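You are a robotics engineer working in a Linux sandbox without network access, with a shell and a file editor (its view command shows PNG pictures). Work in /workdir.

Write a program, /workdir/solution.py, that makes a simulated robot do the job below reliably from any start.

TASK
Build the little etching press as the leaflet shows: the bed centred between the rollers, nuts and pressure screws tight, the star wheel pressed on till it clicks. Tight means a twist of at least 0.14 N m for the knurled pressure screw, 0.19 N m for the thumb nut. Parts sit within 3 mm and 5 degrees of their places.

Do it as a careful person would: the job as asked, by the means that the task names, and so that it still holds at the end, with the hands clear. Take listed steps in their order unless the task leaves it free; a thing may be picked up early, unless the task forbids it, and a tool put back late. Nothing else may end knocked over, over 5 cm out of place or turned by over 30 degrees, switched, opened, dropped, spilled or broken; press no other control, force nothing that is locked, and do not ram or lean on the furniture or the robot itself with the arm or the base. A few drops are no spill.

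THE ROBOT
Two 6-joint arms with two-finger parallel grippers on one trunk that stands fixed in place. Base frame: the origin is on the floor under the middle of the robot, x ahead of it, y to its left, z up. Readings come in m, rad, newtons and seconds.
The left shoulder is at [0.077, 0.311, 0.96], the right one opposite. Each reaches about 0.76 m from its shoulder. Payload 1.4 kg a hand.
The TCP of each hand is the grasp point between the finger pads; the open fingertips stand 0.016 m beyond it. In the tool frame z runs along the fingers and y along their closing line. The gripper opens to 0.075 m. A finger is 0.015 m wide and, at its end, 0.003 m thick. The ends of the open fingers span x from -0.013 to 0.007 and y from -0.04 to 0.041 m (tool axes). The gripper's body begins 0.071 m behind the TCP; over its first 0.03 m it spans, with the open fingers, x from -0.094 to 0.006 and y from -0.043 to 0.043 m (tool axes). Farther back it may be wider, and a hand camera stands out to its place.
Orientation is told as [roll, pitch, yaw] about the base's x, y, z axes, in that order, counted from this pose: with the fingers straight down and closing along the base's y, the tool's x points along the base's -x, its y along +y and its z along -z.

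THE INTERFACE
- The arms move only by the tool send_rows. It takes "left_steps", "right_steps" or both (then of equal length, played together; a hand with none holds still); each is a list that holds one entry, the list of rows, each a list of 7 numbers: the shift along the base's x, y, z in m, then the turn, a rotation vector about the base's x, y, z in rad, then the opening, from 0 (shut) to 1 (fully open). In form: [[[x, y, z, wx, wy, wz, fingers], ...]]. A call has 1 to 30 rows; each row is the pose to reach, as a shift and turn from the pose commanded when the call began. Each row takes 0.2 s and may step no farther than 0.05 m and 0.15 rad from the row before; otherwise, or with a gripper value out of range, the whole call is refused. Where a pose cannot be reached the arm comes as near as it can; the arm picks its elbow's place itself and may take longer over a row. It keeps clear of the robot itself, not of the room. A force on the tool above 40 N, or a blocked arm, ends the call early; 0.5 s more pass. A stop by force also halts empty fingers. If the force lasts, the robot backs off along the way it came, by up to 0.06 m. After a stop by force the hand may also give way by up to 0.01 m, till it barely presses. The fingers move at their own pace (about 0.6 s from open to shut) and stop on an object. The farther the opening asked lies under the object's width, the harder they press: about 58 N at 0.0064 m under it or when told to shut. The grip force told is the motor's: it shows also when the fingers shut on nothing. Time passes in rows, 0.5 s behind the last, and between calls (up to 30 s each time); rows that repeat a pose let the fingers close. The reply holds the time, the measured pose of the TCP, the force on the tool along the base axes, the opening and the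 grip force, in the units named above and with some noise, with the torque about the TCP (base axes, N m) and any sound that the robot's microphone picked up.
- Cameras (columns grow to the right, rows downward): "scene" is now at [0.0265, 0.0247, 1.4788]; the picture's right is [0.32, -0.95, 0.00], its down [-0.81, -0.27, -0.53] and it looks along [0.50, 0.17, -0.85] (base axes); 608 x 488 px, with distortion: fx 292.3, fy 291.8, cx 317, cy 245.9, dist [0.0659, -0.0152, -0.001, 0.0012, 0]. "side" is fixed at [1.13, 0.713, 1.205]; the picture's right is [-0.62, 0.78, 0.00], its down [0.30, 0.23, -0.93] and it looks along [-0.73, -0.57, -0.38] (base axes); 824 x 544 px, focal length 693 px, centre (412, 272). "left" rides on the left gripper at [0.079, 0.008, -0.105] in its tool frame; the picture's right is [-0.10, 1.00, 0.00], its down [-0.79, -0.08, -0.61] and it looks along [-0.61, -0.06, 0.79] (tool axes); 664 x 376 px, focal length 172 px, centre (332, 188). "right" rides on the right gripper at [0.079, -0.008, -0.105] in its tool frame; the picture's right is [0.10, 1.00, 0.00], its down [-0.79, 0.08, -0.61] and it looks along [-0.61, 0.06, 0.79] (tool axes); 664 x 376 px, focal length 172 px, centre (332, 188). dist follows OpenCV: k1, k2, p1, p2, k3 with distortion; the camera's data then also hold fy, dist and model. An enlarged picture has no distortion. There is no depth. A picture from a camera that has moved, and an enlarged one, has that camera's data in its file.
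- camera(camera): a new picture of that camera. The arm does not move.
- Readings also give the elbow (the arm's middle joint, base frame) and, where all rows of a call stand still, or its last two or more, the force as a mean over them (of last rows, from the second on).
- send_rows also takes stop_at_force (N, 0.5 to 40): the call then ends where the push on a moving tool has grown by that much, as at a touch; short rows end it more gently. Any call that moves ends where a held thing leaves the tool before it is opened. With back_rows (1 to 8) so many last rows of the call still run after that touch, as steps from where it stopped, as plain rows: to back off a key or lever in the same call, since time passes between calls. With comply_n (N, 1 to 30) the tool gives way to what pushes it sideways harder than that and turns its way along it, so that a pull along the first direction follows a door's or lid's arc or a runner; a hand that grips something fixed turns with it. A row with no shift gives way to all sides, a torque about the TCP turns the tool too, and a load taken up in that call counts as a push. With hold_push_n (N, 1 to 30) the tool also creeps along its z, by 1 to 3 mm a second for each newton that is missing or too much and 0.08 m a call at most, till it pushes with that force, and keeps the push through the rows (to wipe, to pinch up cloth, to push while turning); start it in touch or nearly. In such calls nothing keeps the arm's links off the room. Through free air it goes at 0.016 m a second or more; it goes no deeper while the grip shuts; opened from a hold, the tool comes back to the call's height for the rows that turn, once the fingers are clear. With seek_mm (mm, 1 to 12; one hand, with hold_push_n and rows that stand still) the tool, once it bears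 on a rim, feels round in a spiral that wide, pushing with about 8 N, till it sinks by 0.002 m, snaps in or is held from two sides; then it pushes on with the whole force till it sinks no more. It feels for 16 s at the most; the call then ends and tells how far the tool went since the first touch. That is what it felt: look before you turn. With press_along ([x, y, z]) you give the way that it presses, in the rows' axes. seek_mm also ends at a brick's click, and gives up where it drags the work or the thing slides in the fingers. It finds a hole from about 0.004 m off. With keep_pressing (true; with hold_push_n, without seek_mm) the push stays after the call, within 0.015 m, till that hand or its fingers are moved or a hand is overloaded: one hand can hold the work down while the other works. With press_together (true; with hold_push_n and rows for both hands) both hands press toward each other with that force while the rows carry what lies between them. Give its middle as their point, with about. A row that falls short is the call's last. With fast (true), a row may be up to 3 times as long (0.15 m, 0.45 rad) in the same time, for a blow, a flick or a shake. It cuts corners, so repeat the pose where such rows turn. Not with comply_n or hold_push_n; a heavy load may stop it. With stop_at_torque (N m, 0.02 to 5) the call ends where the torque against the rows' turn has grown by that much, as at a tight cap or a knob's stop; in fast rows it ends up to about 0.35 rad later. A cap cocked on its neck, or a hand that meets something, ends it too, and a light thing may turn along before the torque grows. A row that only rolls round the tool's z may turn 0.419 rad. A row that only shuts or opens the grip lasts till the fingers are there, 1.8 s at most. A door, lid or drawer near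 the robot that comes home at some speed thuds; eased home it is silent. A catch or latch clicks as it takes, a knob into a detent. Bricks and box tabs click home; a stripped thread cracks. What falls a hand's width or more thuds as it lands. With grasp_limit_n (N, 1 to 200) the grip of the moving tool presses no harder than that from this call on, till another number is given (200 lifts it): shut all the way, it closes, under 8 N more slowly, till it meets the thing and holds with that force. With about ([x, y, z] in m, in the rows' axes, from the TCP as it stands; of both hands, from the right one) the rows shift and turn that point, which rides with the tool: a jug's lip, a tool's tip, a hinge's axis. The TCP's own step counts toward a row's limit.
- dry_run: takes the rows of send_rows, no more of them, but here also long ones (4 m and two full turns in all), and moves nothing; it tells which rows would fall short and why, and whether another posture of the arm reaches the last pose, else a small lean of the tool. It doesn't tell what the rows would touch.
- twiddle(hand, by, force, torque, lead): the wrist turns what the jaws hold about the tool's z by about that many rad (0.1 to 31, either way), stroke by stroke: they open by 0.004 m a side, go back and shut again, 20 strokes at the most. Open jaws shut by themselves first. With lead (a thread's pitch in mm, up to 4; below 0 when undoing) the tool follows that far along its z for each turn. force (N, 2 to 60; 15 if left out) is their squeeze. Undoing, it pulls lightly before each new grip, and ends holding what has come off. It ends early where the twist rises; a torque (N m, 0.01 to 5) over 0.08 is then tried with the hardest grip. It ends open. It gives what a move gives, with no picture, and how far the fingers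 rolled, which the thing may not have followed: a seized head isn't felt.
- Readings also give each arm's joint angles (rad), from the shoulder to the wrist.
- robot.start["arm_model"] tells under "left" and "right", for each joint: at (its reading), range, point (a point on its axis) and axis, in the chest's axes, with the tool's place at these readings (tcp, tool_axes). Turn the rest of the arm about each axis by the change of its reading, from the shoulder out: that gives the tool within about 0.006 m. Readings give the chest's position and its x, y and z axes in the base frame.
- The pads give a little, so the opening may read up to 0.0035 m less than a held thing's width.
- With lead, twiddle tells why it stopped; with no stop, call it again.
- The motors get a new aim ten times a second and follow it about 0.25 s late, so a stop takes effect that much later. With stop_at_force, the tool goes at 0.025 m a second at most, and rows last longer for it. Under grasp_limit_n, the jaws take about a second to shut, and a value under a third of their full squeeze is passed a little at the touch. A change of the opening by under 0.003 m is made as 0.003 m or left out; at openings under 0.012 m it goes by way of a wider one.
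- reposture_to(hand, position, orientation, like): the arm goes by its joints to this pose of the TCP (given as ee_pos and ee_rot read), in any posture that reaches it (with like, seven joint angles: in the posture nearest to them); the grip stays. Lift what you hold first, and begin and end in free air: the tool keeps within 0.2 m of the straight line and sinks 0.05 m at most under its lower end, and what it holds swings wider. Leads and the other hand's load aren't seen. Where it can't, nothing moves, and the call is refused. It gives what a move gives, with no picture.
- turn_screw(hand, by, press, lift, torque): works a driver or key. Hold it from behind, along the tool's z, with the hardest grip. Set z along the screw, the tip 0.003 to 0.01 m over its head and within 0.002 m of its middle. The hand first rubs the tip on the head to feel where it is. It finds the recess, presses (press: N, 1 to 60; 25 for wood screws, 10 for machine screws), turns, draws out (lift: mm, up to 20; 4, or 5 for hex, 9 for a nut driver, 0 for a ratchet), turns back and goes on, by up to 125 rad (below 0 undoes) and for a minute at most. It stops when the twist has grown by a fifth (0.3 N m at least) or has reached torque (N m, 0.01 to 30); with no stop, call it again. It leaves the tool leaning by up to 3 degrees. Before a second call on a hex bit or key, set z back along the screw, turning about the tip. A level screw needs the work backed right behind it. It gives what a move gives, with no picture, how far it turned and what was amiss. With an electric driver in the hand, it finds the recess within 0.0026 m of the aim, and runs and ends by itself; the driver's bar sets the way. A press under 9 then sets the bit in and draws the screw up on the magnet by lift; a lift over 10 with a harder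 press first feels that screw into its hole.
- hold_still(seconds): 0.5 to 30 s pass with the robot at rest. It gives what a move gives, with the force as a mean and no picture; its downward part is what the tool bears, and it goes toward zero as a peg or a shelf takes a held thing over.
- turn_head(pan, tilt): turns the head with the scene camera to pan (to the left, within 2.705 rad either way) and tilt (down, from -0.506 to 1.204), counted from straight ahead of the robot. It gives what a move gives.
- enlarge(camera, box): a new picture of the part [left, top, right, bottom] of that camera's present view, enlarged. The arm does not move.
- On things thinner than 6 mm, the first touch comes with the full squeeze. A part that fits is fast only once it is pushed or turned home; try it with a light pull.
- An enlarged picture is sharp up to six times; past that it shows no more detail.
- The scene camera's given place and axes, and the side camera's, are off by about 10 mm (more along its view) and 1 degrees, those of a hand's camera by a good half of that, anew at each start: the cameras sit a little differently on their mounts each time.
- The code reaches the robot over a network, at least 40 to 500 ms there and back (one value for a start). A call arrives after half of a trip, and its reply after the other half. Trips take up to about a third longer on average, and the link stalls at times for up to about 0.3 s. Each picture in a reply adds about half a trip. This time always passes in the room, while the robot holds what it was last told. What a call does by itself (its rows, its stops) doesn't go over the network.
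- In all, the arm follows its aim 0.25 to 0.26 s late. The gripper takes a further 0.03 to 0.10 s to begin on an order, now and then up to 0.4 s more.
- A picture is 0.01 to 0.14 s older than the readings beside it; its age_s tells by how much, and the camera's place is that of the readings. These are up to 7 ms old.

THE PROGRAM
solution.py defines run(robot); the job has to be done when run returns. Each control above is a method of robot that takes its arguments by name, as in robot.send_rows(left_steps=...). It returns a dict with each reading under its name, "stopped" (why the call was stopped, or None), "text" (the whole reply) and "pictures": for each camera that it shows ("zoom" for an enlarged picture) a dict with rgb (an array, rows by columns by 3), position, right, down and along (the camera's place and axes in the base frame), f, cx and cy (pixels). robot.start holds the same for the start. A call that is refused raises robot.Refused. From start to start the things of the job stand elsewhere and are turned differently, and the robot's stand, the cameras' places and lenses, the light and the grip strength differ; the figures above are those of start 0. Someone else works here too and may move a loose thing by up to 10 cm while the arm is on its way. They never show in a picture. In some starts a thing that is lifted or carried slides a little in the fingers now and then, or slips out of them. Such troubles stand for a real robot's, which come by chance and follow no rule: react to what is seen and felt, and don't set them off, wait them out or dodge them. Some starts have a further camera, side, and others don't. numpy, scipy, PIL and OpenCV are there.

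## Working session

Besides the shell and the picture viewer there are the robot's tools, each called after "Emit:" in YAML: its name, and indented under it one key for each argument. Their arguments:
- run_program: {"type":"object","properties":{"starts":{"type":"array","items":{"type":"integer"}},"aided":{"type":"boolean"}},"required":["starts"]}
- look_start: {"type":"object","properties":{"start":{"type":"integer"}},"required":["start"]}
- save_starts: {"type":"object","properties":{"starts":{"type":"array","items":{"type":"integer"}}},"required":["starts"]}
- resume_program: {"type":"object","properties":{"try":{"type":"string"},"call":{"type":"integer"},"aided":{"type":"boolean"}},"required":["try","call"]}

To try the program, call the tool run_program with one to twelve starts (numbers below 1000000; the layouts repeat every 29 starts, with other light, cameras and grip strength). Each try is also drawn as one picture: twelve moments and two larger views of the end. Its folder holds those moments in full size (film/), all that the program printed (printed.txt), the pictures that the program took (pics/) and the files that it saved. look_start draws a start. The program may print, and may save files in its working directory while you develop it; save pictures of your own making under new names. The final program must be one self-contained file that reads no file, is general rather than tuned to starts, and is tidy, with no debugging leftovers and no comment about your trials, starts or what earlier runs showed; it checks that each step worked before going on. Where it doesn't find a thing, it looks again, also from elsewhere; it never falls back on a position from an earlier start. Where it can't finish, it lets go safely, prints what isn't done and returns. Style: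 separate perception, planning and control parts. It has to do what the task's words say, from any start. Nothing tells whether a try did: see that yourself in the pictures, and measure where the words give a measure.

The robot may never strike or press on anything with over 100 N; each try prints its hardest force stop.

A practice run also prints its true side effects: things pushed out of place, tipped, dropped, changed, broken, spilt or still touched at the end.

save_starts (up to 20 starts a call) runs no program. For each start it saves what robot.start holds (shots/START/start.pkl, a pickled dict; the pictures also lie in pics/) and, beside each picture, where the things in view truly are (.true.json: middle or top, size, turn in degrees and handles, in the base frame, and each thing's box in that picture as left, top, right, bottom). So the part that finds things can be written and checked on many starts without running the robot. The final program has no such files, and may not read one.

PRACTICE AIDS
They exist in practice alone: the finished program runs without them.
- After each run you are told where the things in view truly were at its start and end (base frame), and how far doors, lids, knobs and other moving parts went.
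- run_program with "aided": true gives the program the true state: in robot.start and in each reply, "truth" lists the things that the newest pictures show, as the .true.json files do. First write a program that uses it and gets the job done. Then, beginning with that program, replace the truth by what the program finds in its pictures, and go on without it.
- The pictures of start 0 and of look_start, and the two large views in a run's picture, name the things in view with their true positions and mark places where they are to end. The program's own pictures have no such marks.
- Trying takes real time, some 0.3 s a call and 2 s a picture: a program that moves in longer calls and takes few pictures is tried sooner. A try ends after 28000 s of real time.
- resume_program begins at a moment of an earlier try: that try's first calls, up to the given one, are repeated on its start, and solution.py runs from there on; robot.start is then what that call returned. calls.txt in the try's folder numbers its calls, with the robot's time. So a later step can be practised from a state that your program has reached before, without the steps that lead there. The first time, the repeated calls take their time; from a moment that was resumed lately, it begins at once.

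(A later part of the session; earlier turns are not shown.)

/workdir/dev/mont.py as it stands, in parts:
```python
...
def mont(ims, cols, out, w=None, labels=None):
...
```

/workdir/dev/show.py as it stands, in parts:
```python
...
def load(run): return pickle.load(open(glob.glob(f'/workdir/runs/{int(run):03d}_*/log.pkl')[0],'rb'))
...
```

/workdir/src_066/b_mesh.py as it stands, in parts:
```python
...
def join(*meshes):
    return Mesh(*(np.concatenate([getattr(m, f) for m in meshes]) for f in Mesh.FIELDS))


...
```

Emit:
run_program:
  starts: [199,200,201,202,203,204,205,206,207,208,209,210]

```text
start 199: the program ran to its end; ended at 1907 s after 1170 calls; force stops 0; side effects: none; picture: runs/066_start199/film.png
truly, at the start (base frame, m): press stand middle [0.568, 0.048, 0.825], turned -95.0 degrees; long drive roller middle [0.51, 0.384, 0.765], turned 41.0 degrees; short pressure roller middle [0.57, 0.432, 0.765], turned -159.0 degrees; press bed middle [0.52, 0.21, 0.751], turned -90.0 degrees; bearing block middle [0.616, -0.224, 0.754], turned 61.0 degrees; bridge middle [0.402, 0.385, 0.748], turned 159.0 degrees; bearing block middle [0.369, -0.184, 0.754], turned -3.0 degrees; bridge middle [0.7, 0.241, 0.748], turned -27.0 degrees; knurled pressure screw middle [0.701, -0.199, 0.768], turned -89.0 degrees; thumb nut middle [0.429, -0.249, 0.747], turned -178.0 degrees; thumb nut middle [0.541, -0.289, 0.747], turned -119.0 degrees; knurled pressure screw middle [0.702, -0.259, 0.768], turned -89.0 degrees; thumb nut middle [0.398, -0.324, 0.747], turned -97.0 degrees; thumb nut middle [0.539, -0.339, 0.747], turned -70.0 degrees; star wheel middle [0.501, -0.143, 0.754], turned -87.0 degrees; roller cradle middle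 [0.537, 0.413, 0.747], turned -60.0 degrees
truly, at the end (base frame, m): press stand middle [0.567, 0.05, 0.825], turned -94.0 degrees; long drive roller middle [0.566, 0.04, 0.812], turned -4.0 degrees; short pressure roller middle [0.567, 0.052, 0.854], turned -4.0 degrees; press bed middle [0.566, 0.051, 0.841], turned -94.0 degrees; bearing block middle [0.571, 0.11, 0.874], turned -94.0 degrees; bridge middle [0.57, 0.11, 0.898], turned 86.0 degrees; bearing block middle [0.563, -0.008, 0.874], turned -94.0 degrees; bridge middle [0.563, -0.009, 0.898], turned -94.0 degrees; knurled pressure screw middle [0.57, 0.11, 0.914], turned -60.0 degrees; thumb nut middle [0.615, 0.106, 0.909], turned -135.0 degrees; thumb nut middle [0.527, 0.112, 0.909], turned -105.0 degrees; knurled pressure screw middle [0.563, -0.009, 0.914], turned -41.0 degrees; thumb nut middle [0.607, -0.011, 0.909], turned -60.0 degrees; thumb nut middle [0.519, -0.006, 0.909], turned -71.0 degrees; star wheel middle [0.561, -0.033, 0.812], turned 176.0 degrees; roller cradle middle [0.537, 0.413, 0.747], turned -60.0 degrees
the press is built

start 200: the program ran to its end; ended at 1890 s after 1175 calls; force stops 0; side effects: none; picture: runs/066_start200/film.png
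truly, at the start (base frame, m): press stand middle [0.59, 0.076, 0.825], turned -93.0 degrees; long drive roller middle [0.506, 0.417, 0.765], turned -9.0 degrees; short pressure roller middle [0.581, 0.403, 0.765], turned 151.0 degrees; press bed middle [0.525, 0.254, 0.751], turned -96.0 degrees; bearing block middle [0.435, 0.143, 0.754], turned 117.0 degrees; bridge middle [0.746, 0.326, 0.748], turned -102.0 degrees; bearing block middle [0.541, -0.299, 0.754], turned 111.0 degrees; bridge middle [0.371, 0.327, 0.748], turned 176.0 degrees; knurled pressure screw middle [0.598, -0.268, 0.768], turned -87.0 degrees; thumb nut middle [0.368, -0.185, 0.747], turned -101.0 degrees; thumb nut middle [0.473, -0.089, 0.747], turned -103.0 degrees; knurled pressure screw middle [0.6, -0.328, 0.768], turned -87.0 degrees; thumb nut middle [0.385, -0.298, 0.747], turned 84.0 degrees; thumb nut middle [0.472, -0.289, 0.747], turned -68.0 degrees; star wheel middle [0.602, -0.113, 0.754], turned -41.0 degrees; roller cradle middle [0.545, 0.416, 0.747], turned -110.0 degrees
truly, at the end (base frame, m): press stand middle [0.59, 0.076, 0.825], turned -93.0 degrees; long drive roller middle [0.589, 0.065, 0.812], turned -3.0 degrees; short pressure roller middle [0.589, 0.077, 0.854], turned -3.0 degrees; press bed middle [0.589, 0.077, 0.841], turned -93.0 degrees; bearing block middle [0.587, 0.017, 0.874], turned 87.0 degrees; bridge middle [0.587, 0.016, 0.898], turned -93.0 degrees; bearing block middle [0.593, 0.135, 0.874], turned 87.0 degrees; bridge middle [0.593, 0.135, 0.898], turned 87.0 degrees; knurled pressure screw middle [0.587, 0.016, 0.914], turned -41.0 degrees; thumb nut middle [0.637, 0.132, 0.909], turned -54.0 degrees; thumb nut middle [0.63, 0.014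, 0.909], turned -87.0 degrees; knurled pressure screw middle [0.593, 0.135, 0.914], turned -61.0 degrees; thumb nut middle [0.542, 0.019, 0.909], turned 48.0 degrees; thumb nut middle [0.549, 0.137, 0.909], turned -57.0 degrees; star wheel middle [0.585, -0.008, 0.812], turned -3.0 degrees; roller cradle middle [0.545, 0.416, 0.747], turned -110.0 degrees
the press is built

start 201: the program ran to its end; ended at 2000 s after 1162 calls; force stops 0; side effects: none; picture: runs/066_start201/film.png
truly, at the start (base frame, m): press stand middle [0.519, 0.198, 0.825], turned -96.0 degrees; long drive roller middle [0.447, 0.529, 0.765], turned -4.0 degrees; short pressure roller middle [0.524, 0.522, 0.765], turned 157.0 degrees; press bed middle [0.513, 0.373, 0.751], turned -90.0 degrees; bearing block middle [0.354, 0.258, 0.754], turned -73.0 degrees; bridge middle [0.668, 0.624, 0.748], turned 143.0 degrees; bearing block middle [0.633, 0.001, 0.754], turned -88.0 degrees; bridge middle [0.701, 0.422, 0.748], turned 69.0 degrees; knurled pressure screw middle [0.566, -0.177, 0.768], turned -118.0 degrees; thumb nut middle [0.314, 0.025, 0.747], turned -82.0 degrees; thumb nut middle [0.453, -0.137, 0.747], turned -98.0 degrees; knurled pressure screw middle [0.538, -0.23, 0.768], turned -118.0 degrees; thumb nut middle [0.386, -0.156, 0.747], turned -79.0 degrees; thumb nut middle [0.319, -0.134, 0.747], turned -106.0 degrees; star wheel middle [0.455, 0.009, 0.754], turned -57.0 degrees; roller cradle middle [0.487, 0.531, 0.747], turned -104.0 degrees
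truly, at the end (base frame, m): press stand middle [0.519, 0.198, 0.825], turned -96.0 degrees; long drive roller middle [0.518, 0.187, 0.812], turned -6.0 degrees; short pressure roller middle [0.519, 0.198, 0.854], turned -6.0 degrees; press bed middle [0.519, 0.199, 0.841], turned -96.0 degrees; bearing block middle [0.513, 0.14, 0.874], turned -96.0 degrees; bridge middle [0.512, 0.139, 0.898], turned 84.0 degrees; bearing block middle [0.525, 0.257, 0.874], turned -96.0 degrees; bridge middle [0.525, 0.258, 0.898], turned 84.0 degrees; knurled pressure screw middle [0.525, 0.258, 0.914], turned -65.0 degrees; thumb nut middle [0.481, 0.261, 0.909], turned 25.0 degrees; thumb nut middle [0.469, 0.144, 0.909], turned -83.0 degrees; knurled pressure screw middle [0.512, 0.139, 0.914], turned -57.0 degrees; thumb nut middle [0.557, 0.135, 0.909], turned -26.0 degrees; thumb nut middle [0.569, 0.252, 0.909], turned -52.0 degrees; star wheel middle [0.51, 0.114, 0.812], turned 174.0 degrees; roller cradle middle [0.487, 0.531, 0.747], turned -104.0 degrees
trouble: the thumb nut is not on its thread
the press is built

start 202: the program ran to its end; ended at 1930 s after 1068 calls; force stops 0; side effects: none; picture: runs/066_start202/film.png
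truly, at the start (base frame, m): press stand middle [0.43, 0.147, 0.825], turned 94.0 degrees; long drive roller middle [0.414, 0.457, 0.765], turned 4.0 degrees; short pressure roller middle [0.491, 0.46, 0.765], turned 165.0 degrees; press bed middle [0.518, 0.3, 0.751], turned -94.0 degrees; bearing block middle [0.432, -0.001, 0.754], turned -37.0 degrees; bridge middle [0.667, 0.257, 0.748], turned 172.0 degrees; bearing block middle [0.53, -0.301, 0.754], turned -163.0 degrees; bridge middle [0.62, 0.46, 0.748], turned -28.0 degrees; knurled pressure screw middle [0.65, -0.188, 0.768], turned -57.0 degrees; thumb nut middle [0.43, -0.097, 0.747], turned 23.0 degrees; thumb nut middle [0.472, -0.179, 0.747], turned -84.0 degrees; knurled pressure screw middle [0.683, -0.238, 0.768], turned -57.0 degrees; thumb nut middle [0.389, -0.245, 0.747], turned -91.0 degrees; thumb nut middle [0.346, -0.114, 0.747], turned -108.0 degrees; star wheel middle [0.577, -0.049, 0.754], turned -31.0 degrees; roller cradle middle [0.453, 0.465, 0.747], turned -96.0 degrees
truly, at the end (base frame, m): press stand middle [0.43, 0.147, 0.825], turned 94.0 degrees; long drive roller middle [0.431, 0.137, 0.812], turned -176.0 degrees; short pressure roller middle [0.43, 0.148, 0.854], turned 4.0 degrees; press bed middle [0.431, 0.148, 0.841], turned -86.0 degrees; bearing block middle [0.435, 0.089, 0.874], turned -86.0 degrees; bridge middle [0.435, 0.088, 0.898], turned 95.0 degrees; bearing block middle [0.426, 0.206, 0.874], turned 94.0 degrees; bridge middle [0.426, 0.205, 0.898], turned -86.0 degrees; knurled pressure screw middle [0.426, 0.205, 0.914], turned -4.0 degrees; thumb nut middle [0.478, 0.092, 0.909], turned 66.0 degrees; thumb nut middle [0.391, 0.085, 0.909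], turned -69.0 degrees; knurled pressure screw middle [0.435, 0.088, 0.914], turned 11.0 degrees; thumb nut middle [0.382, 0.203, 0.909], turned -37.0 degrees; thumb nut middle [0.47, 0.209, 0.909], turned -38.0 degrees; star wheel middle [0.436, 0.063, 0.812], turned 4.0 degrees; roller cradle middle [0.452, 0.464, 0.747], turned -96.0 degrees
the press is built

start 203: the program ran to its end; ended at 1763 s after 1042 calls; force stops 0; side effects: none; picture: runs/066_start203/film.png
truly, at the start (base frame, m): press stand middle [0.424, 0.134, 0.825], turned 95.0 degrees; long drive roller middle [0.345, 0.425, 0.765], turned 6.0 degrees; short pressure roller middle [0.422, 0.432, 0.765], turned 167.0 degrees; press bed middle [0.495, 0.295, 0.751], turned -90.0 degrees; bearing block middle [0.317, -0.131, 0.754], turned -45.0 degrees; bridge middle [0.649, 0.407, 0.748], turned -15.0 degrees; bearing block middle [0.497, -0.239, 0.754], turned -16.0 degrees; bridge middle [0.523, 0.562, 0.748], turned 83.0 degrees; knurled pressure screw middle [0.611, -0.203, 0.768], turned -98.0 degrees; thumb nut middle [0.389, -0.128, 0.747], turned -110.0 degrees; thumb nut middle [0.37, -0.072, 0.747], turned -68.0 degrees; knurled pressure screw middle [0.603, -0.263, 0.768], turned -98.0 degrees; thumb nut middle [0.426, -0.184, 0.747], turned -81.0 degrees; thumb nut middle [0.439, -0.259, 0.747], turned -118.0 degrees; star wheel middle [0.511, -0.046, 0.754], turned -39.0 degrees; roller cradle middle [0.384, 0.435, 0.747], turned -94.0 degrees
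truly, at the end (base frame, m): press stand middle [0.424, 0.134, 0.825], turned 95.0 degrees; long drive roller middle [0.425, 0.123, 0.812], turned 5.0 degrees; short pressure roller middle [0.423, 0.134, 0.854], turned -175.0 degrees; press bed middle [0.424, 0.134, 0.841], turned -85.0 degrees; bearing block middle [0.419, 0.193, 0.874], turned -85.0 degrees; bridge middle [0.429, 0.075, 0.898], turned -85.0 degrees; bearing block middle [0.429, 0.075, 0.874], turned -85.0 degrees; bridge middle [0.419, 0.193, 0.898], turned 96.0 degrees; knurled pressure screw middle [0.419, 0.193, 0.914], turned -26.0 degrees; thumb nut middle [0.473, 0.079, 0.909], turned -46.0 degrees; thumb nut middle [0.462, 0.196, 0.909], turned -44.0 degrees; knurled pressure screw middle [0.429, 0.075, 0.914], turned -34.0 degrees; thumb nut middle [0.385, 0.071, 0.909], turned -66.0 degrees; thumb nut middle [0.375, 0.189, 0.909], turned -102.0 degrees; star wheel middle [0.431, 0.05, 0.812], turned -176.0 degrees; roller cradle middle [0.383, 0.435, 0.747], turned -94.0 degrees
the press is built

start 204: the program ran to its end; ended at 1955 s after 1112 calls; force stops 0; side effects: none; picture: runs/066_start204/film.png
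truly, at the start (base frame, m): press stand middle [0.525, 0.059, 0.825], turned -91.0 degrees; long drive roller middle [0.382, 0.363, 0.765], turned -11.0 degrees; short pressure roller middle [0.457, 0.347, 0.765], turned 150.0 degrees; press bed middle [0.486, 0.197, 0.751], turned -90.0 degrees; bearing block middle [0.328, -0.046, 0.754], turned 11.0 degrees; bridge middle [0.586, 0.511, 0.748], turned 154.0 degrees; bearing block middle [0.329, -0.405, 0.754], turned 56.0 degrees; bridge middle [0.615, 0.369, 0.748], turned -118.0 degrees; knurled pressure screw middle [0.578, -0.316, 0.768], turned -75.0 degrees; thumb nut middle [0.453, -0.193, 0.747], turned -99.0 degrees; thumb nut middle [0.355, -0.234, 0.747], turned -109.0 degrees; knurled pressure screw middle [0.593, -0.374, 0.768], turned -75.0 degrees; thumb nut middle [0.449, -0.27, 0.747], turned -60.0 degrees; thumb nut middle [0.517, -0.387, 0.747], turned 121.0 degrees; star wheel middle [0.57, -0.184, 0.754], turned -63.0 degrees; roller cradle middle [0.422, 0.361, 0.747], turned -111.0 degrees
truly, at the end (base frame, m): press stand middle [0.525, 0.059, 0.825], turned -91.0 degrees; long drive roller middle [0.525, 0.049, 0.812], turned -1.0 degrees; short pressure roller middle [0.525, 0.059, 0.854], turned -1.0 degrees; press bed middle [0.524, 0.061, 0.841], turned -91.0 degrees; bearing block middle [0.526, 0.118, 0.874], turned 89.0 degrees; bridge middle [0.524, -0.001, 0.898], turned 89.0 degrees; bearing block middle [0.524, 0.001, 0.874], turned 89.0 degrees; bridge middle [0.526, 0.119, 0.898], turned -91.0 degrees; knurled pressure screw middle [0.526, 0.119, 0.914], turned -25.0 degrees; thumb nut middle [0.48, 0.001, 0.909], turned -103.0 degrees; thumb nut middle [0.569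, 0.118, 0.909], turned -61.0 degrees; knurled pressure screw middle [0.524, -0.001, 0.914], turned -25.0 degrees; thumb nut middle [0.568, 0.0, 0.909], turned -37.0 degrees; thumb nut middle [0.481, 0.119, 0.909], turned 125.0 degrees; star wheel middle [0.523, -0.025, 0.812], turned 179.0 degrees; roller cradle middle [0.421, 0.361, 0.747], turned -111.0 degrees
trouble: the bearing block is not where it was
the press is built

start 205: the program ran to its end; ended at 2244 s after 1275 calls; force stops 0; side effects: none; picture: runs/066_start205/film.png
truly, at the start (base frame, m): press stand middle [0.508, 0.079, 0.825], turned -81.0 degrees; long drive roller middle [0.481, 0.414, 0.765], turned 29.0 degrees; short pressure roller middle [0.549, 0.449, 0.765], turned -171.0 degrees; press bed middle [0.466, 0.244, 0.751], turned -95.0 degrees; bearing block middle [0.311, 0.165, 0.754], turned -104.0 degrees; bridge middle [0.629, 0.345, 0.748], turned -7.0 degrees; bearing block middle [0.339, 0.013, 0.754], turned 121.0 degrees; bridge middle [0.664, 0.225, 0.748], turned 45.0 degrees; knurled pressure screw middle [0.674, -0.112, 0.768], turned -128.0 degrees; thumb nut middle [0.381, -0.197, 0.747], turned 84.0 degrees; thumb nut middle [0.362, -0.082, 0.747], turned -114.0 degrees; knurled pressure screw middle [0.636, -0.159, 0.768], turned -128.0 degrees; thumb nut middle [0.327, -0.312, 0.747], turned -91.0 degrees; thumb nut middle [0.479, -0.322, 0.747], turned -57.0 degrees; star wheel middle [0.479, -0.101, 0.754], turned -174.0 degrees; roller cradle middle [0.513, 0.437, 0.747], turned -71.0 degrees
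truly, at the end (base frame, m): press stand middle [0.508, 0.078, 0.825], turned -81.0 degrees; long drive roller middle [0.509, 0.068, 0.812], turned 8.0 degrees; short pressure roller middle [0.507, 0.079, 0.854], turned -171.0 degrees; press bed middle [0.507, 0.078, 0.841], turned -82.0 degrees; bearing block middle [0.516, 0.02, 0.874], turned -81.0 degrees; bridge middle [0.516, 0.02, 0.898], turned -81.0 degrees; bearing block middle [0.499, 0.137, 0.874], turned 99.0 degrees; bridge middle [0.498, 0.136, 0.898], turned 99.0 degrees; knurled pressure screw middle [0.498, 0.136, 0.914], turned -92.0 degrees; thumb nut middle [0.56, 0.026, 0.909], turned 113.0 degrees; thumb nut middle [0.542, 0.143, 0.909], turned -60.0 degrees; knurled pressure screw middle [0.516, 0.02, 0.914], turned -87.0 degrees; thumb nut middle [0.473, 0.013, 0.909], turned -135.0 degrees; thumb nut middle [0.455, 0.13, 0.909], turned -25.0 degrees; star wheel middle [0.52, -0.005, 0.812], turned -172.0 degrees; roller cradle middle [0.513, 0.437, 0.747], turned -71.0 degrees
the press is built

start 206: the program ran to its end; ended at 1946 s after 1112 calls; force stops 0; side effects: none; picture: runs/066_start206/film.png
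truly, at the start (base frame, m): press stand middle [0.565, 0.089, 0.825], turned 79.0 degrees; long drive roller middle [0.343, 0.442, 0.765], turned -6.0 degrees; short pressure roller middle [0.42, 0.433, 0.765], turned 155.0 degrees; press bed middle [0.48, 0.281, 0.751], turned -99.0 degrees; bearing block middle [0.371, 0.142, 0.754], turned -155.0 degrees; bridge middle [0.541, 0.412, 0.748], turned 116.0 degrees; bearing block middle [0.684, -0.164, 0.754], turned 66.0 degrees; bridge middle [0.69, 0.28, 0.748], turned -136.0 degrees; knurled pressure screw middle [0.601, -0.246, 0.768], turned -58.0 degrees; thumb nut middle [0.341, -0.133, 0.747], turned -110.0 degrees; thumb nut middle [0.322, -0.19, 0.747], turned -122.0 degrees; knurled pressure screw middle [0.633, -0.297, 0.768], turned -58.0 degrees; thumb nut middle [0.35, -0.244, 0.747], turned -53.0 degrees; thumb nut middle [0.432, -0.265, 0.747], turned -86.0 degrees; star wheel middle [0.475, -0.106, 0.754], turned -78.0 degrees; roller cradle middle [0.383, 0.443, 0.747], turned -106.0 degrees
truly, at the end (base frame, m): press stand middle [0.565, 0.089, 0.825], turned 79.0 degrees; long drive roller middle [0.563, 0.078, 0.812], turned 169.0 degrees; short pressure roller middle [0.566, 0.089, 0.854], turned -11.0 degrees; press bed middle [0.566, 0.09, 0.841], turned -101.0 degrees; bearing block middle [0.576, 0.147, 0.874], turned -101.0 degrees; bridge middle [0.577, 0.147, 0.898], turned 79.0 degrees; bearing block middle [0.554, 0.031, 0.874], turned 79.0 degrees; bridge middle [0.553, 0.031, 0.898], turned -101.0 degrees; knurled pressure screw middle [0.553, 0.031, 0.914], turned -8.0 degrees; thumb nut middle [0.533, 0.155, 0.909], turned -47.0 degrees; thumb nut middle [0.62,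 0.138, 0.909], turned -53.0 degrees; knurled pressure screw middle [0.577, 0.147, 0.914], turned -46.0 degrees; thumb nut middle [0.597, 0.022, 0.909], turned 1.0 degrees; thumb nut middle [0.511, 0.039, 0.909], turned -80.0 degrees; star wheel middle [0.549, 0.006, 0.812], turned 169.0 degrees; roller cradle middle [0.383, 0.443, 0.747], turned -106.0 degrees
trouble: the bed is not where it was
the press is built

start 207: the program ran to its end; ended at 1685 s after 1014 calls; force stops 0; side effects: none; picture: runs/066_start207/film.png
truly, at the start (base frame, m): press stand middle [0.474, 0.035, 0.825], turned -86.0 degrees; long drive roller middle [0.38, 0.364, 0.765], turned 8.0 degrees; short pressure roller middle [0.456, 0.374, 0.765], turned 169.0 degrees; press bed middle [0.485, 0.183, 0.751], turned -94.0 degrees; bearing block middle [0.392, -0.449, 0.754], turned 28.0 degrees; bridge middle [0.623, 0.456, 0.748], turned 160.0 degrees; bearing block middle [0.315, 0.012, 0.754], turned -49.0 degrees; bridge middle [0.677, 0.108, 0.748], turned 152.0 degrees; knurled pressure screw middle [0.565, -0.325, 0.768], turned -98.0 degrees; thumb nut middle [0.381, -0.229, 0.747], turned -61.0 degrees; thumb nut middle [0.43, -0.227, 0.747], turned -88.0 degrees; knurled pressure screw middle [0.557, -0.384, 0.768], turned -98.0 degrees; thumb nut middle [0.317, -0.247, 0.747], turned -120.0 degrees; thumb nut middle [0.473, -0.299, 0.747], turned 83.0 degrees; star wheel middle [0.563, -0.15, 0.754], turned -44.0 degrees; roller cradle middle [0.418, 0.375, 0.747], turned -92.0 degrees
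truly, at the end (base frame, m): press stand middle [0.475, 0.035, 0.825], turned -86.0 degrees; long drive roller middle [0.475, 0.025, 0.812], turned 4.0 degrees; short pressure roller middle [0.475, 0.035, 0.854], turned 4.0 degrees; press bed middle [0.475, 0.035, 0.841], turned -86.0 degrees; bearing block middle [0.479, -0.023, 0.874], turned 94.0 degrees; bridge middle [0.471, 0.093, 0.898], turned 94.0 degrees; bearing block middle [0.47, 0.094, 0.874], turned -86.0 degrees; bridge middle [0.48, -0.024, 0.898], turned 95.0 degrees; knurled pressure screw middle [0.471, 0.093, 0.914], turned -41.0 degrees; thumb nut middle [0.523, -0.02, 0.909], turned -45.0 degrees; thumb nut middle [0.426, 0.091, 0.909], turned -69.0 degrees; knurled pressure screw middle [0.48, -0.024, 0.914], turned -49.0 degrees; thumb nut middle [0.514, 0.097, 0.909], turned -47.0 degrees; thumb nut middle [0.435, -0.027, 0.909], turned 94.0 degrees; star wheel middle [0.481, -0.049, 0.812], turned -176.0 degrees; roller cradle middle [0.418, 0.375, 0.747], turned -92.0 degrees
the press is built

start 208: the program ran to its end; ended at 1810 s after 820 calls; force stops 0; side effects: none; picture: runs/066_start208/film.png
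truly, at the start (base frame, m): press stand middle [0.544, 0.152, 0.825], turned -88.0 degrees; long drive roller middle [0.451, 0.441, 0.765], turned 15.0 degrees; short pressure roller middle [0.526, 0.459, 0.765], turned 176.0 degrees; press bed middle [0.542, 0.292, 0.751], turned -88.0 degrees; bearing block middle [0.378, -0.008, 0.754], turned 40.0 degrees; bridge middle [0.358, 0.377, 0.748], turned 18.0 degrees; bearing block middle [0.683, -0.038, 0.754], turned -37.0 degrees; bridge middle [0.686, 0.204, 0.748], turned 1.0 degrees; knurled pressure screw middle [0.713, -0.156, 0.768], turned -69.0 degrees; thumb nut middle [0.404, -0.098, 0.747], turned -101.0 degrees; thumb nut middle [0.559, -0.17, 0.747], turned -74.0 degrees; knurled pressure screw middle [0.734, -0.212, 0.768], turned -69.0 degrees; thumb nut middle [0.544, -0.257, 0.747], turned -67.0 degrees; thumb nut middle [0.601, -0.258, 0.747], turned -67.0 degrees; star wheel middle [0.55, -0.037, 0.754], turned -159.0 degrees; roller cradle middle [0.488, 0.456, 0.747], turned -85.0 degrees
truly, at the end (base frame, m): press stand middle [0.544, 0.152, 0.825], turned -88.0 degrees; long drive roller middle [0.545, 0.141, 0.812], turned 2.0 degrees; short pressure roller middle [0.544, 0.151, 0.854], turned 1.0 degrees; press bed middle [0.544, 0.151, 0.841], turned -88.0 degrees; bearing block middle [0.542, 0.21, 0.874], turned 92.0 degrees; bridge middle [0.543, 0.211, 0.898], turned 91.0 degrees; bearing block middle [0.546, 0.093, 0.874], turned -89.0 degrees; bridge middle [0.405, 0.195, 0.756], turned 33.0 degrees; knurled pressure screw middle [0.713, -0.156, 0.768], turned -69.0 degrees; thumb nut middle [0.404, -0.098, 0.747], turned -101.0 degrees; thumb nut middle [0.559, -0.17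, 0.747], turned -74.0 degrees; knurled pressure screw middle [0.734, -0.212, 0.768], turned -69.0 degrees; thumb nut middle [0.544, -0.257, 0.747], turned -67.0 degrees; thumb nut middle [0.601, -0.258, 0.747], turned -67.0 degrees; star wheel middle [0.55, -0.037, 0.754], turned -159.0 degrees; roller cradle middle [0.487, 0.456, 0.747], turned -85.0 degrees
trouble: the bridge did not stay where it was put
trouble: the bridge is not in the hand
trouble: the bridge is not where it was
trouble: the bridge is not where it was
trouble: the bridge is not where it was
trouble: the bridge is not where it was
trouble: the bridge is not where it was
trouble: the bridge is not where it was
trouble: the bridge is not where it was
trouble: no bridge is in sight
stopped: too many tries
not done: bridge, thumb nut, thumb nut, thumb nut, thumb nut, pressure screw, pressure screw, star wheel

start 209: the program ran to its end; ended at 2089 s after 1106 calls; force stops 0; side effects: none; picture: runs/066_start209/film.png
truly, at the start (base frame, m): press stand middle [0.445, 0.034, 0.825], turned -93.0 degrees; long drive roller middle [0.483, 0.375, 0.765], turned 24.0 degrees; short pressure roller middle [0.554, 0.404, 0.765], turned -176.0 degrees; press bed middle [0.448, 0.214, 0.751], turned -84.0 degrees; bearing block middle [0.374, -0.081, 0.754], turned -96.0 degrees; bridge middle [0.643, 0.162, 0.748], turned -162.0 degrees; bearing block middle [0.399, -0.412, 0.754], turned 57.0 degrees; bridge middle [0.686, 0.287, 0.748], turned 111.0 degrees; knurled pressure screw middle [0.519, -0.319, 0.768], turned -70.0 degrees; thumb nut middle [0.43, -0.195, 0.747], turned -113.0 degrees; thumb nut middle [0.438, -0.26, 0.747], turned -77.0 degrees; knurled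 pressure screw middle [0.54, -0.375, 0.768], turned -70.0 degrees; thumb nut middle [0.321, -0.222, 0.747], turned -73.0 degrees; thumb nut middle [0.37, -0.296, 0.747], turned -93.0 degrees; star wheel middle [0.552, -0.176, 0.754], turned -35.0 degrees; roller cradle middle [0.517, 0.395, 0.747], turned -76.0 degrees
truly, at the end (base frame, m): press stand middle [0.445, 0.034, 0.825], turned -93.0 degrees; long drive roller middle [0.445, 0.023, 0.812], turned -3.0 degrees; short pressure roller middle [0.445, 0.035, 0.854], turned -3.0 degrees; press bed middle [0.445, 0.034, 0.841], turned -93.0 degrees; bearing block middle [0.442, -0.025, 0.874], turned -93.0 degrees; bridge middle [0.442, -0.026, 0.898], turned -93.0 degrees; bearing block middle [0.448, 0.093, 0.874], turned 87.0 degrees; bridge middle [0.449, 0.093, 0.898], turned 87.0 degrees; knurled pressure screw middle [0.449, 0.093, 0.914], turned 8.0 degrees; thumb nut middle [0.398, -0.023, 0.909], turned -102.0 degrees; thumb nut middle [0.404, 0.095, 0.909], turned -58.0 degrees; knurled pressure screw middle [0.442, -0.026, 0.914], turned -12.0 degrees; thumb nut middle [0.492, 0.09, 0.909], turned 1.0 degrees; thumb nut middle [0.486, -0.027, 0.909], turned -86.0 degrees; star wheel middle [0.44, -0.05, 0.812], turned -3.0 degrees; roller cradle middle [0.516, 0.395, 0.747], turned -76.0 degrees
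trouble: the bed is not where it was
the press is built

start 210: the program ran to its end; ended at 1871 s after 1138 calls; force stops 0; side effects: none; picture: runs/066_start210/film.png
truly, at the start (base frame, m): press stand middle [0.534, 0.077, 0.825], turned -87.0 degrees; long drive roller middle [0.376, 0.412, 0.765], turned 0.0 degrees; short pressure roller middle [0.453, 0.41, 0.765], turned 160.0 degrees; press bed middle [0.457, 0.244, 0.751], turned -102.0 degrees; bearing block middle [0.323, -0.235, 0.754], turned 115.0 degrees; bridge middle [0.609, 0.406, 0.748], turned -35.0 degrees; bearing block middle [0.593, -0.266, 0.754], turned 109.0 degrees; bridge middle [0.543, 0.556, 0.748], turned 55.0 degrees; knurled pressure screw middle [0.537, -0.223, 0.768], turned -91.0 degrees; thumb nut middle [0.381, -0.229, 0.747], turned -95.0 degrees; thumb nut middle [0.43, -0.144, 0.747], turned -83.0 degrees; knurled pressure screw middle [0.536, -0.283, 0.768], turned -91.0 degrees; thumb nut middle [0.384, -0.163, 0.747], turned -93.0 degrees; thumb nut middle [0.433, -0.318, 0.747], turned -83.0 degrees; star wheel middle [0.591, -0.115, 0.754], turned -178.0 degrees; roller cradle middle [0.416, 0.417, 0.747], turned -100.0 degrees
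truly, at the end (base frame, m): press stand middle [0.534, 0.076, 0.825], turned -88.0 degrees; long drive roller middle [0.534, 0.065, 0.812], turned 1.0 degrees; short pressure roller middle [0.534, 0.076, 0.854], turned 2.0 degrees; press bed middle [0.534, 0.077, 0.841], turned -88.0 degrees; bearing block middle [0.532, 0.135, 0.874], turned -88.0 degrees; bridge middle [0.535, 0.016, 0.898], turned -88.0 degrees; bearing block middle [0.535, 0.017, 0.874], turned 92.0 degrees; bridge middle [0.532, 0.134, 0.898], turned 93.0 degrees; knurled pressure screw middle [0.532, 0.134, 0.914], turned -20.0 degrees; thumb nut middle [0.488, 0.133, 0.909], turned -18.0 degrees; thumb nut middle [0.58, 0.018, 0.909], turned -66.0 degrees; knurled pressure screw middle [0.535, 0.016, 0.914], turned -39.0 degrees; thumb nut middle [0.576, 0.136, 0.909], turned -51.0 degrees; thumb nut middle [0.492, 0.015, 0.909], turned -70.0 degrees; star wheel middle [0.536, -0.009, 0.812], turned -179.0 degrees; roller cradle middle [0.415, 0.417, 0.747], turned -100.0 degrees
trouble: the bridge is not where it was
the press is built
```

```bash
cd /workdir; python - <<'E'
import glob,sys,os,json,numpy as np
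F=sorted(glob.glob('runs/066_start208/pics/*_zoom.json'),key=lambda p:int(os.path.basename(p).split('_')[0]))
out=[];last=None
for f in F:
    d=json.load(open(f));n=int(os.path.basename(f).split('_')[0]);p=np.array(d['position'])
    if n<60 or n>520: continue
    if p[2]>1.4: k='H'
    else:
        t=p+.13*np.array(d['along']);k='%.2f,%.2f,%.1f'%tuple(np.r_[np.round(t[:2]/.04)*.04,t[2]])
    if k!=last: out.append(f'{n}:{k}')
    last=k
print(' '.join(out))
E
```

```text
60:H 82:0.68,0.24,0.8 101:0.68,0.28,0.8 110:0.36,0.24,0.8 115:H 126:0.44,0.48,0.8 142:0.52,0.16,0.9 166:0.44,0.28,0.8 180:0.44,0.16,0.9 202:0.44,0.16,1.0 206:0.52,0.48,0.8 208:0.52,0.44,0.8 223:0.52,0.16,0.9 224:0.56,0.16,0.9 243:0.36,-0.00,0.8 258:0.56,0.20,0.9 275:0.68,-0.04,0.8 295:0.52,0.12,0.9 323:0.56,0.12,1.0 326:H 329:0.52,0.24,1.0 334:0.44,0.12,1.1 337:H 340:0.52,0.08,1.0 345:0.48,0.08,1.1 349:0.64,0.32,0.9 353:0.60,0.00,0.9 356:0.56,0.28,1.0 360:0.52,0.00,0.9 364:0.64,-0.04,0.8 367:0.44,-0.24,0.9 371:0.56,-0.28,0.8 374:0.56,0.40,0.8 378:0.40,0.28,0.9 383:0.36,-0.12,0.8 389:0.32,0.16,0.8 393:0.36,0.40,0.8 408:H 415:0.36,0.40,0.8 428:0.52,0.20,0.9 442:0.56,0.20,0.9 446:0.40,0.20,0.8 450:H 459:0.52,0.08,1.0 463:0.48,0.08,1.1 468:0.60,0.32,0.9 471:0.60,0.00,0.9 474:0.56,0.28,1.0 478:0.52,0.00,0.9 482:0.64,-0.04,0.8 485:0.44,-0.24,0.9 488:0.56,-0.28,0.8 492:0.48,0.32,1.0 497:0.40,0.28,0.9 501:0.36,-0.12,0.8 508:0.32,0.16,0.8 511:0.40,0.24,0.8 515:H
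```

```bash
cd /workdir; python - <<'E'
import glob,sys,os
sys.path.insert(0,'dev');from mont import mont
import cv2
F=sorted(glob.glob('runs/066_start208/pics/*_zoom.png'),key=lambda p:int(os.path.basename(p).split('_')[0]))
N=lambda p:int(os.path.basename(p).split('_')[0])
print([N(p) for p in F if 80<N(p)<126 or 320<N(p)<345 or 388<N(p)<416 or 445<N(p)<459])
S=[min(F,key=lambda p:abs(N(p)-n)) for n in (82,101,110,117,122,393,403,411,446,448,453,511)]
mont([cv2.resize(cv2.imread(p),(400,260)) for p in S],4,'dev/v/a.png',None,[N(p) for p in S])
E
```

```text
[82, 84, 91, 101, 110, 115, 116, 117, 118, 119, 120, 121, 122, 123, 323, 324, 326, 327, 329, 330, 334, 335, 337, 338, 340, 341, 389, 390, 393, 395, 398, 408, 409, 410, 411, 412, 413, 415, 446, 450, 451, 452, 453, 454, 455, 456, 457]
```

View /workdir/dev/v/a.png

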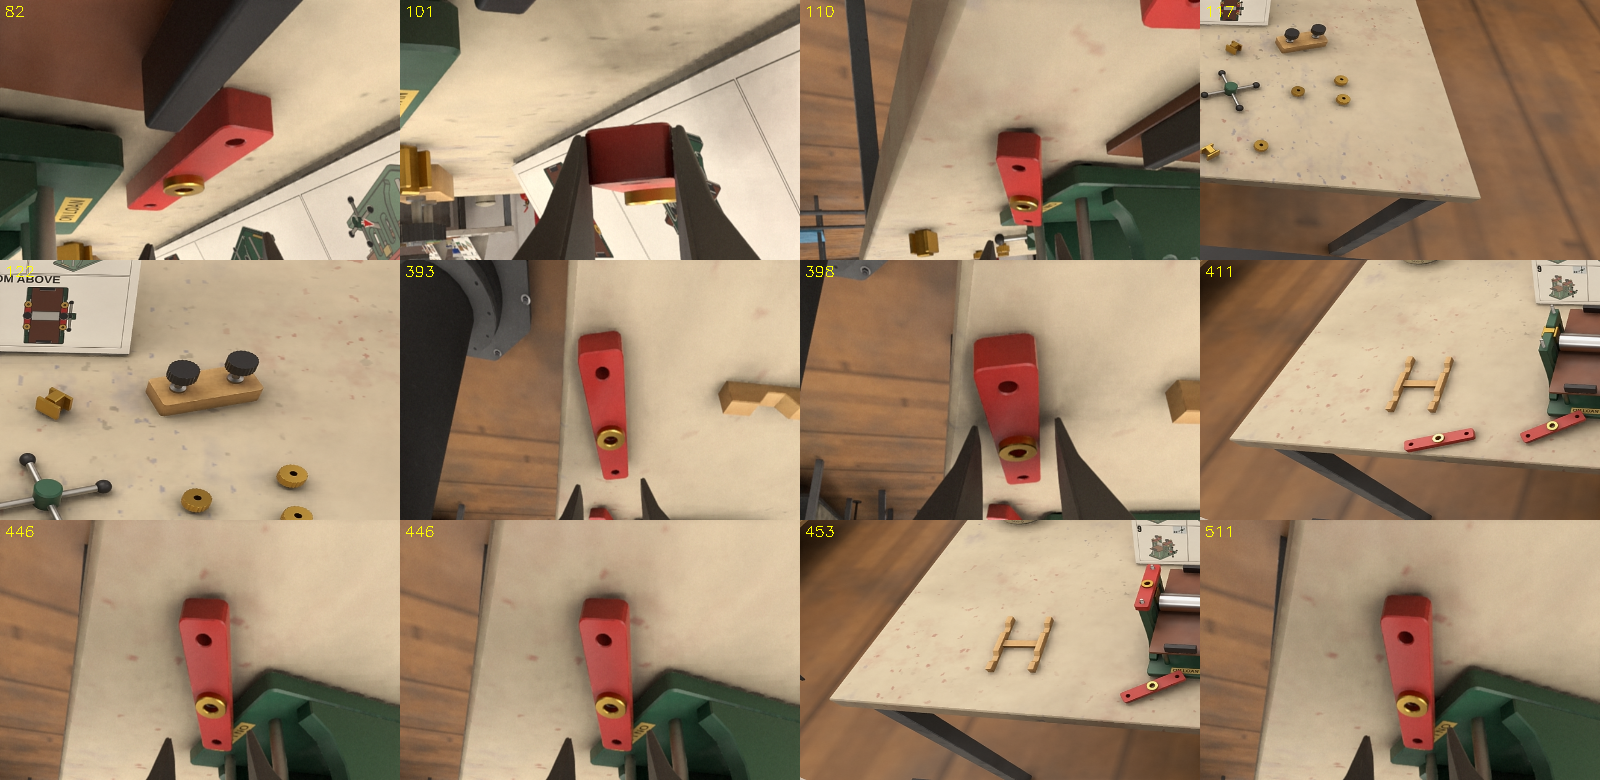

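```bash
cd /workdir; for f in runs/05[69]*/log.txt runs/061*/log.txt; do awk -v f=$(basename $(dirname $f)) '/TRANSFER/{on=($0~/bridge.*makeshift/); if(on) printf "\n%s:",f; w=0} on&&/\] width/{printf " w=%s",$(NF-3); w=1} on&&w&&/close.*bridge/{sub(/.*bridge/,""); printf " grip%s",$0} on&&w&&/lying.*bridge/{sub(/.*bridge/,"");printf " |%s",$2; on=0} /MISHAP/&&on{printf " MISHAP";on=0}' $f; done | cut -c1-150; echo; grep -n -A5 "^def bridge_mesh" src/c_parts.py; grep -n -A5 "^def turn_onto\|^def turned_about" src/a_geometry.py
```

```text
056_start147: w=0.017 grip 0.83 n787 f577 [0.2, -0.5, 0.1, -7.9, -11.0, -12.8] |0.93
056_start149: w=0.016 grip 0.62 n765 f527 [1.2, 0.2, 0.6, -6.1, -21.2, -84.1] |0.94
056_start150: w=0.017 grip 0.56 n739 f582 [0.3, -1.9, 0.2, 18.1, -42.8, -94.2] |0.93
056_start154: w=0.021 grip 0.58 n265 f1034 [-6.1, -5.3, -3.3, 48.7, -60.1, 72.1] |0.41
056_start155: w=0.017 grip 0.71 n792 f601 [-0.8, -0.7, -0.2, -7.7, 2.2, 16.7] |0.92
056_start156: w=0.017 grip 0.80 n801 f606 [0.2, -0.4, 0.2, -10.3, -4.0, 0.0] |0.91
056_start156: w=0.017 grip 0.64 n764 f619 [0.9, -0.6, 0.1, -9.0, -7.9, 8.1] |0.87
059_start134: w=0.018 grip 0.74 n795 f619 [0.5, 0.1, 0.6, -9.0, -14.4, 2.8] |0.95
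059_start137: w=0.018 grip 0.63 n753 f529 [0.8, -0.0, -0.2, -4.6, -3.9, 9.0] |0.87
059_start139: w=0.018 grip 0.69 n762 f529 [-0.3, -0.2, 0.0, -18.2, -11.3, -4.8] |0.85
059_start158: w=0.017 grip 0.71 n724 f617 [0.2, -4.3, -0.1, -23.8, -5.2, -269.6] |0.87
059_start159: w=0.018 grip 0.80 n794 f597 [1.0, 0.3, -0.1, -8.0, -11.1, 5.4] |0.93
059_start159: w=0.017 grip 0.71 n764 f603 [0.7, -1.3, -0.1, -9.2, -15.2, -26.6] |0.89
059_start161: w=0.017 grip 0.79 n778 f624 [-1.0, -0.9, 0.9, -1.5, -9.4, -180.2] |0.93
059_start162: w=0.017 grip 0.63 n750 f530 [-1.2, -0.0, 0.9, -33.5, -12.0, 153.6] |0.90
059_start162: w=0.021 grip 0.56 n354 f1034 [-3.5, -1.5, -4.3, 14.8, -73.3, 44.3] |0.47
059_start163: w=0.018 grip 0.70 n752 f642 [0.4, -0.4, 0.2, -11.7, -17.1, 0.4] |0.94
059_start164: w=0.018 grip 0.81 n775 f560 [0.5, -1.5, 1.3, -3.4, -9.6, -4.5] |0.95
059_start165: w=0.017 grip 0.70 n835 f685 [-0.5, 0.8, 0.6, -24.1, -10.5, 8.4] |0.92
061_start178: w=0.017 grip 0.68 n733 f579 [0.3, -2.1, 1.5, -9.6, -8.9, -128.1] |0.91
061_start179: w=0.018 grip 0.84 n679 f504 [0.2, -0.2, 0.1, -9.9, 0.6, 0.7] |0.96
061_start183: w=0.021 grip 0.39 n351 f1021 None |0.32
061_start184: w=0.017 grip 0.73 n793 f642 [-0.8, -1.4, -0.1, -12.4, 0.3, 28.9] |0.89
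061_start185: w=0.017 grip 0.87 n795 f563 [-0.1, -0.3, 0.9, -7.7, -6.8, -8.1] |0.96
061_start185: w=0.017 grip 0.74 n786 f585 [-0.1, 0.1, 0.8, -7.5, -9.2, -4.1] |0.92
061_start186: w=0.018 grip 0.79 n734 f594 [0.7, -0.1, 0.3, -18.4, 0.9, 10.7] |0.93

34:def bridge_mesh():
35-    hole = lathe([(3.42, 0), (3.42, 11.55), (3.87, 12)], 14, hole=True)
36-    return join(prism(rectangle(55, 10.95, 4), 0, 12, 0.55), hole.at(mm(44)), hole.at(mm(-44)),
37-                lathe([(9.4, 12), (9.4, 15.5), (8.9, 16)], 20),
38-                lathe([(4.05, 12), (4.05, 15.55), (4.5, 16)], 16, hole=True)).softened()
39-
114:def turned_about(m, point, vector):
115-    r = rot(vector)
116-    return pose(r @ m[:3, :3], point + r @ (m[:3, 3] - point))
117-
118-
119-def angle_between(a, b):
--
123:def turn_onto(a, b):
124-    """The shortest rotation vector that takes the direction a to b."""
125-    return unit(np.cross(a, b)) * angle_between(a, b)
126-
127-
128-JOINT_LOW = np.array([-2.58, -1.536, 0.36, -1.536, 0.035, -2.059])
```

```bash
cd /workdir; cmp solution.py dev/final_066.py && echo same; diff -r src src_066 && echo src same; ls src; wc -l src/*; cat dev/flags.txt
```

```text
same
src same
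_head.py
a_geometry.py
b_mesh.py
c_parts.py
d_edges.py
e_calibration.py
f_bench.py
g_eyes.py
h_room.py
i_plans.py
k_arm.py
l_worker.py
m_threads.py
n_wheel.py
o_job.py
     8 src/_head.py
   218 src/a_geometry.py
   106 src/b_mesh.py
   229 src/c_parts.py
   183 src/d_edges.py
    75 src/e_calibration.py
   155 src/f_bench.py
   355 src/g_eyes.py
   143 src/h_room.py
   412 src/i_plans.py
   160 src/k_arm.py
   364 src/l_worker.py
   223 src/m_threads.py
   134 src/n_wheel.py
   149 src/o_job.py
  2914 total
released
```

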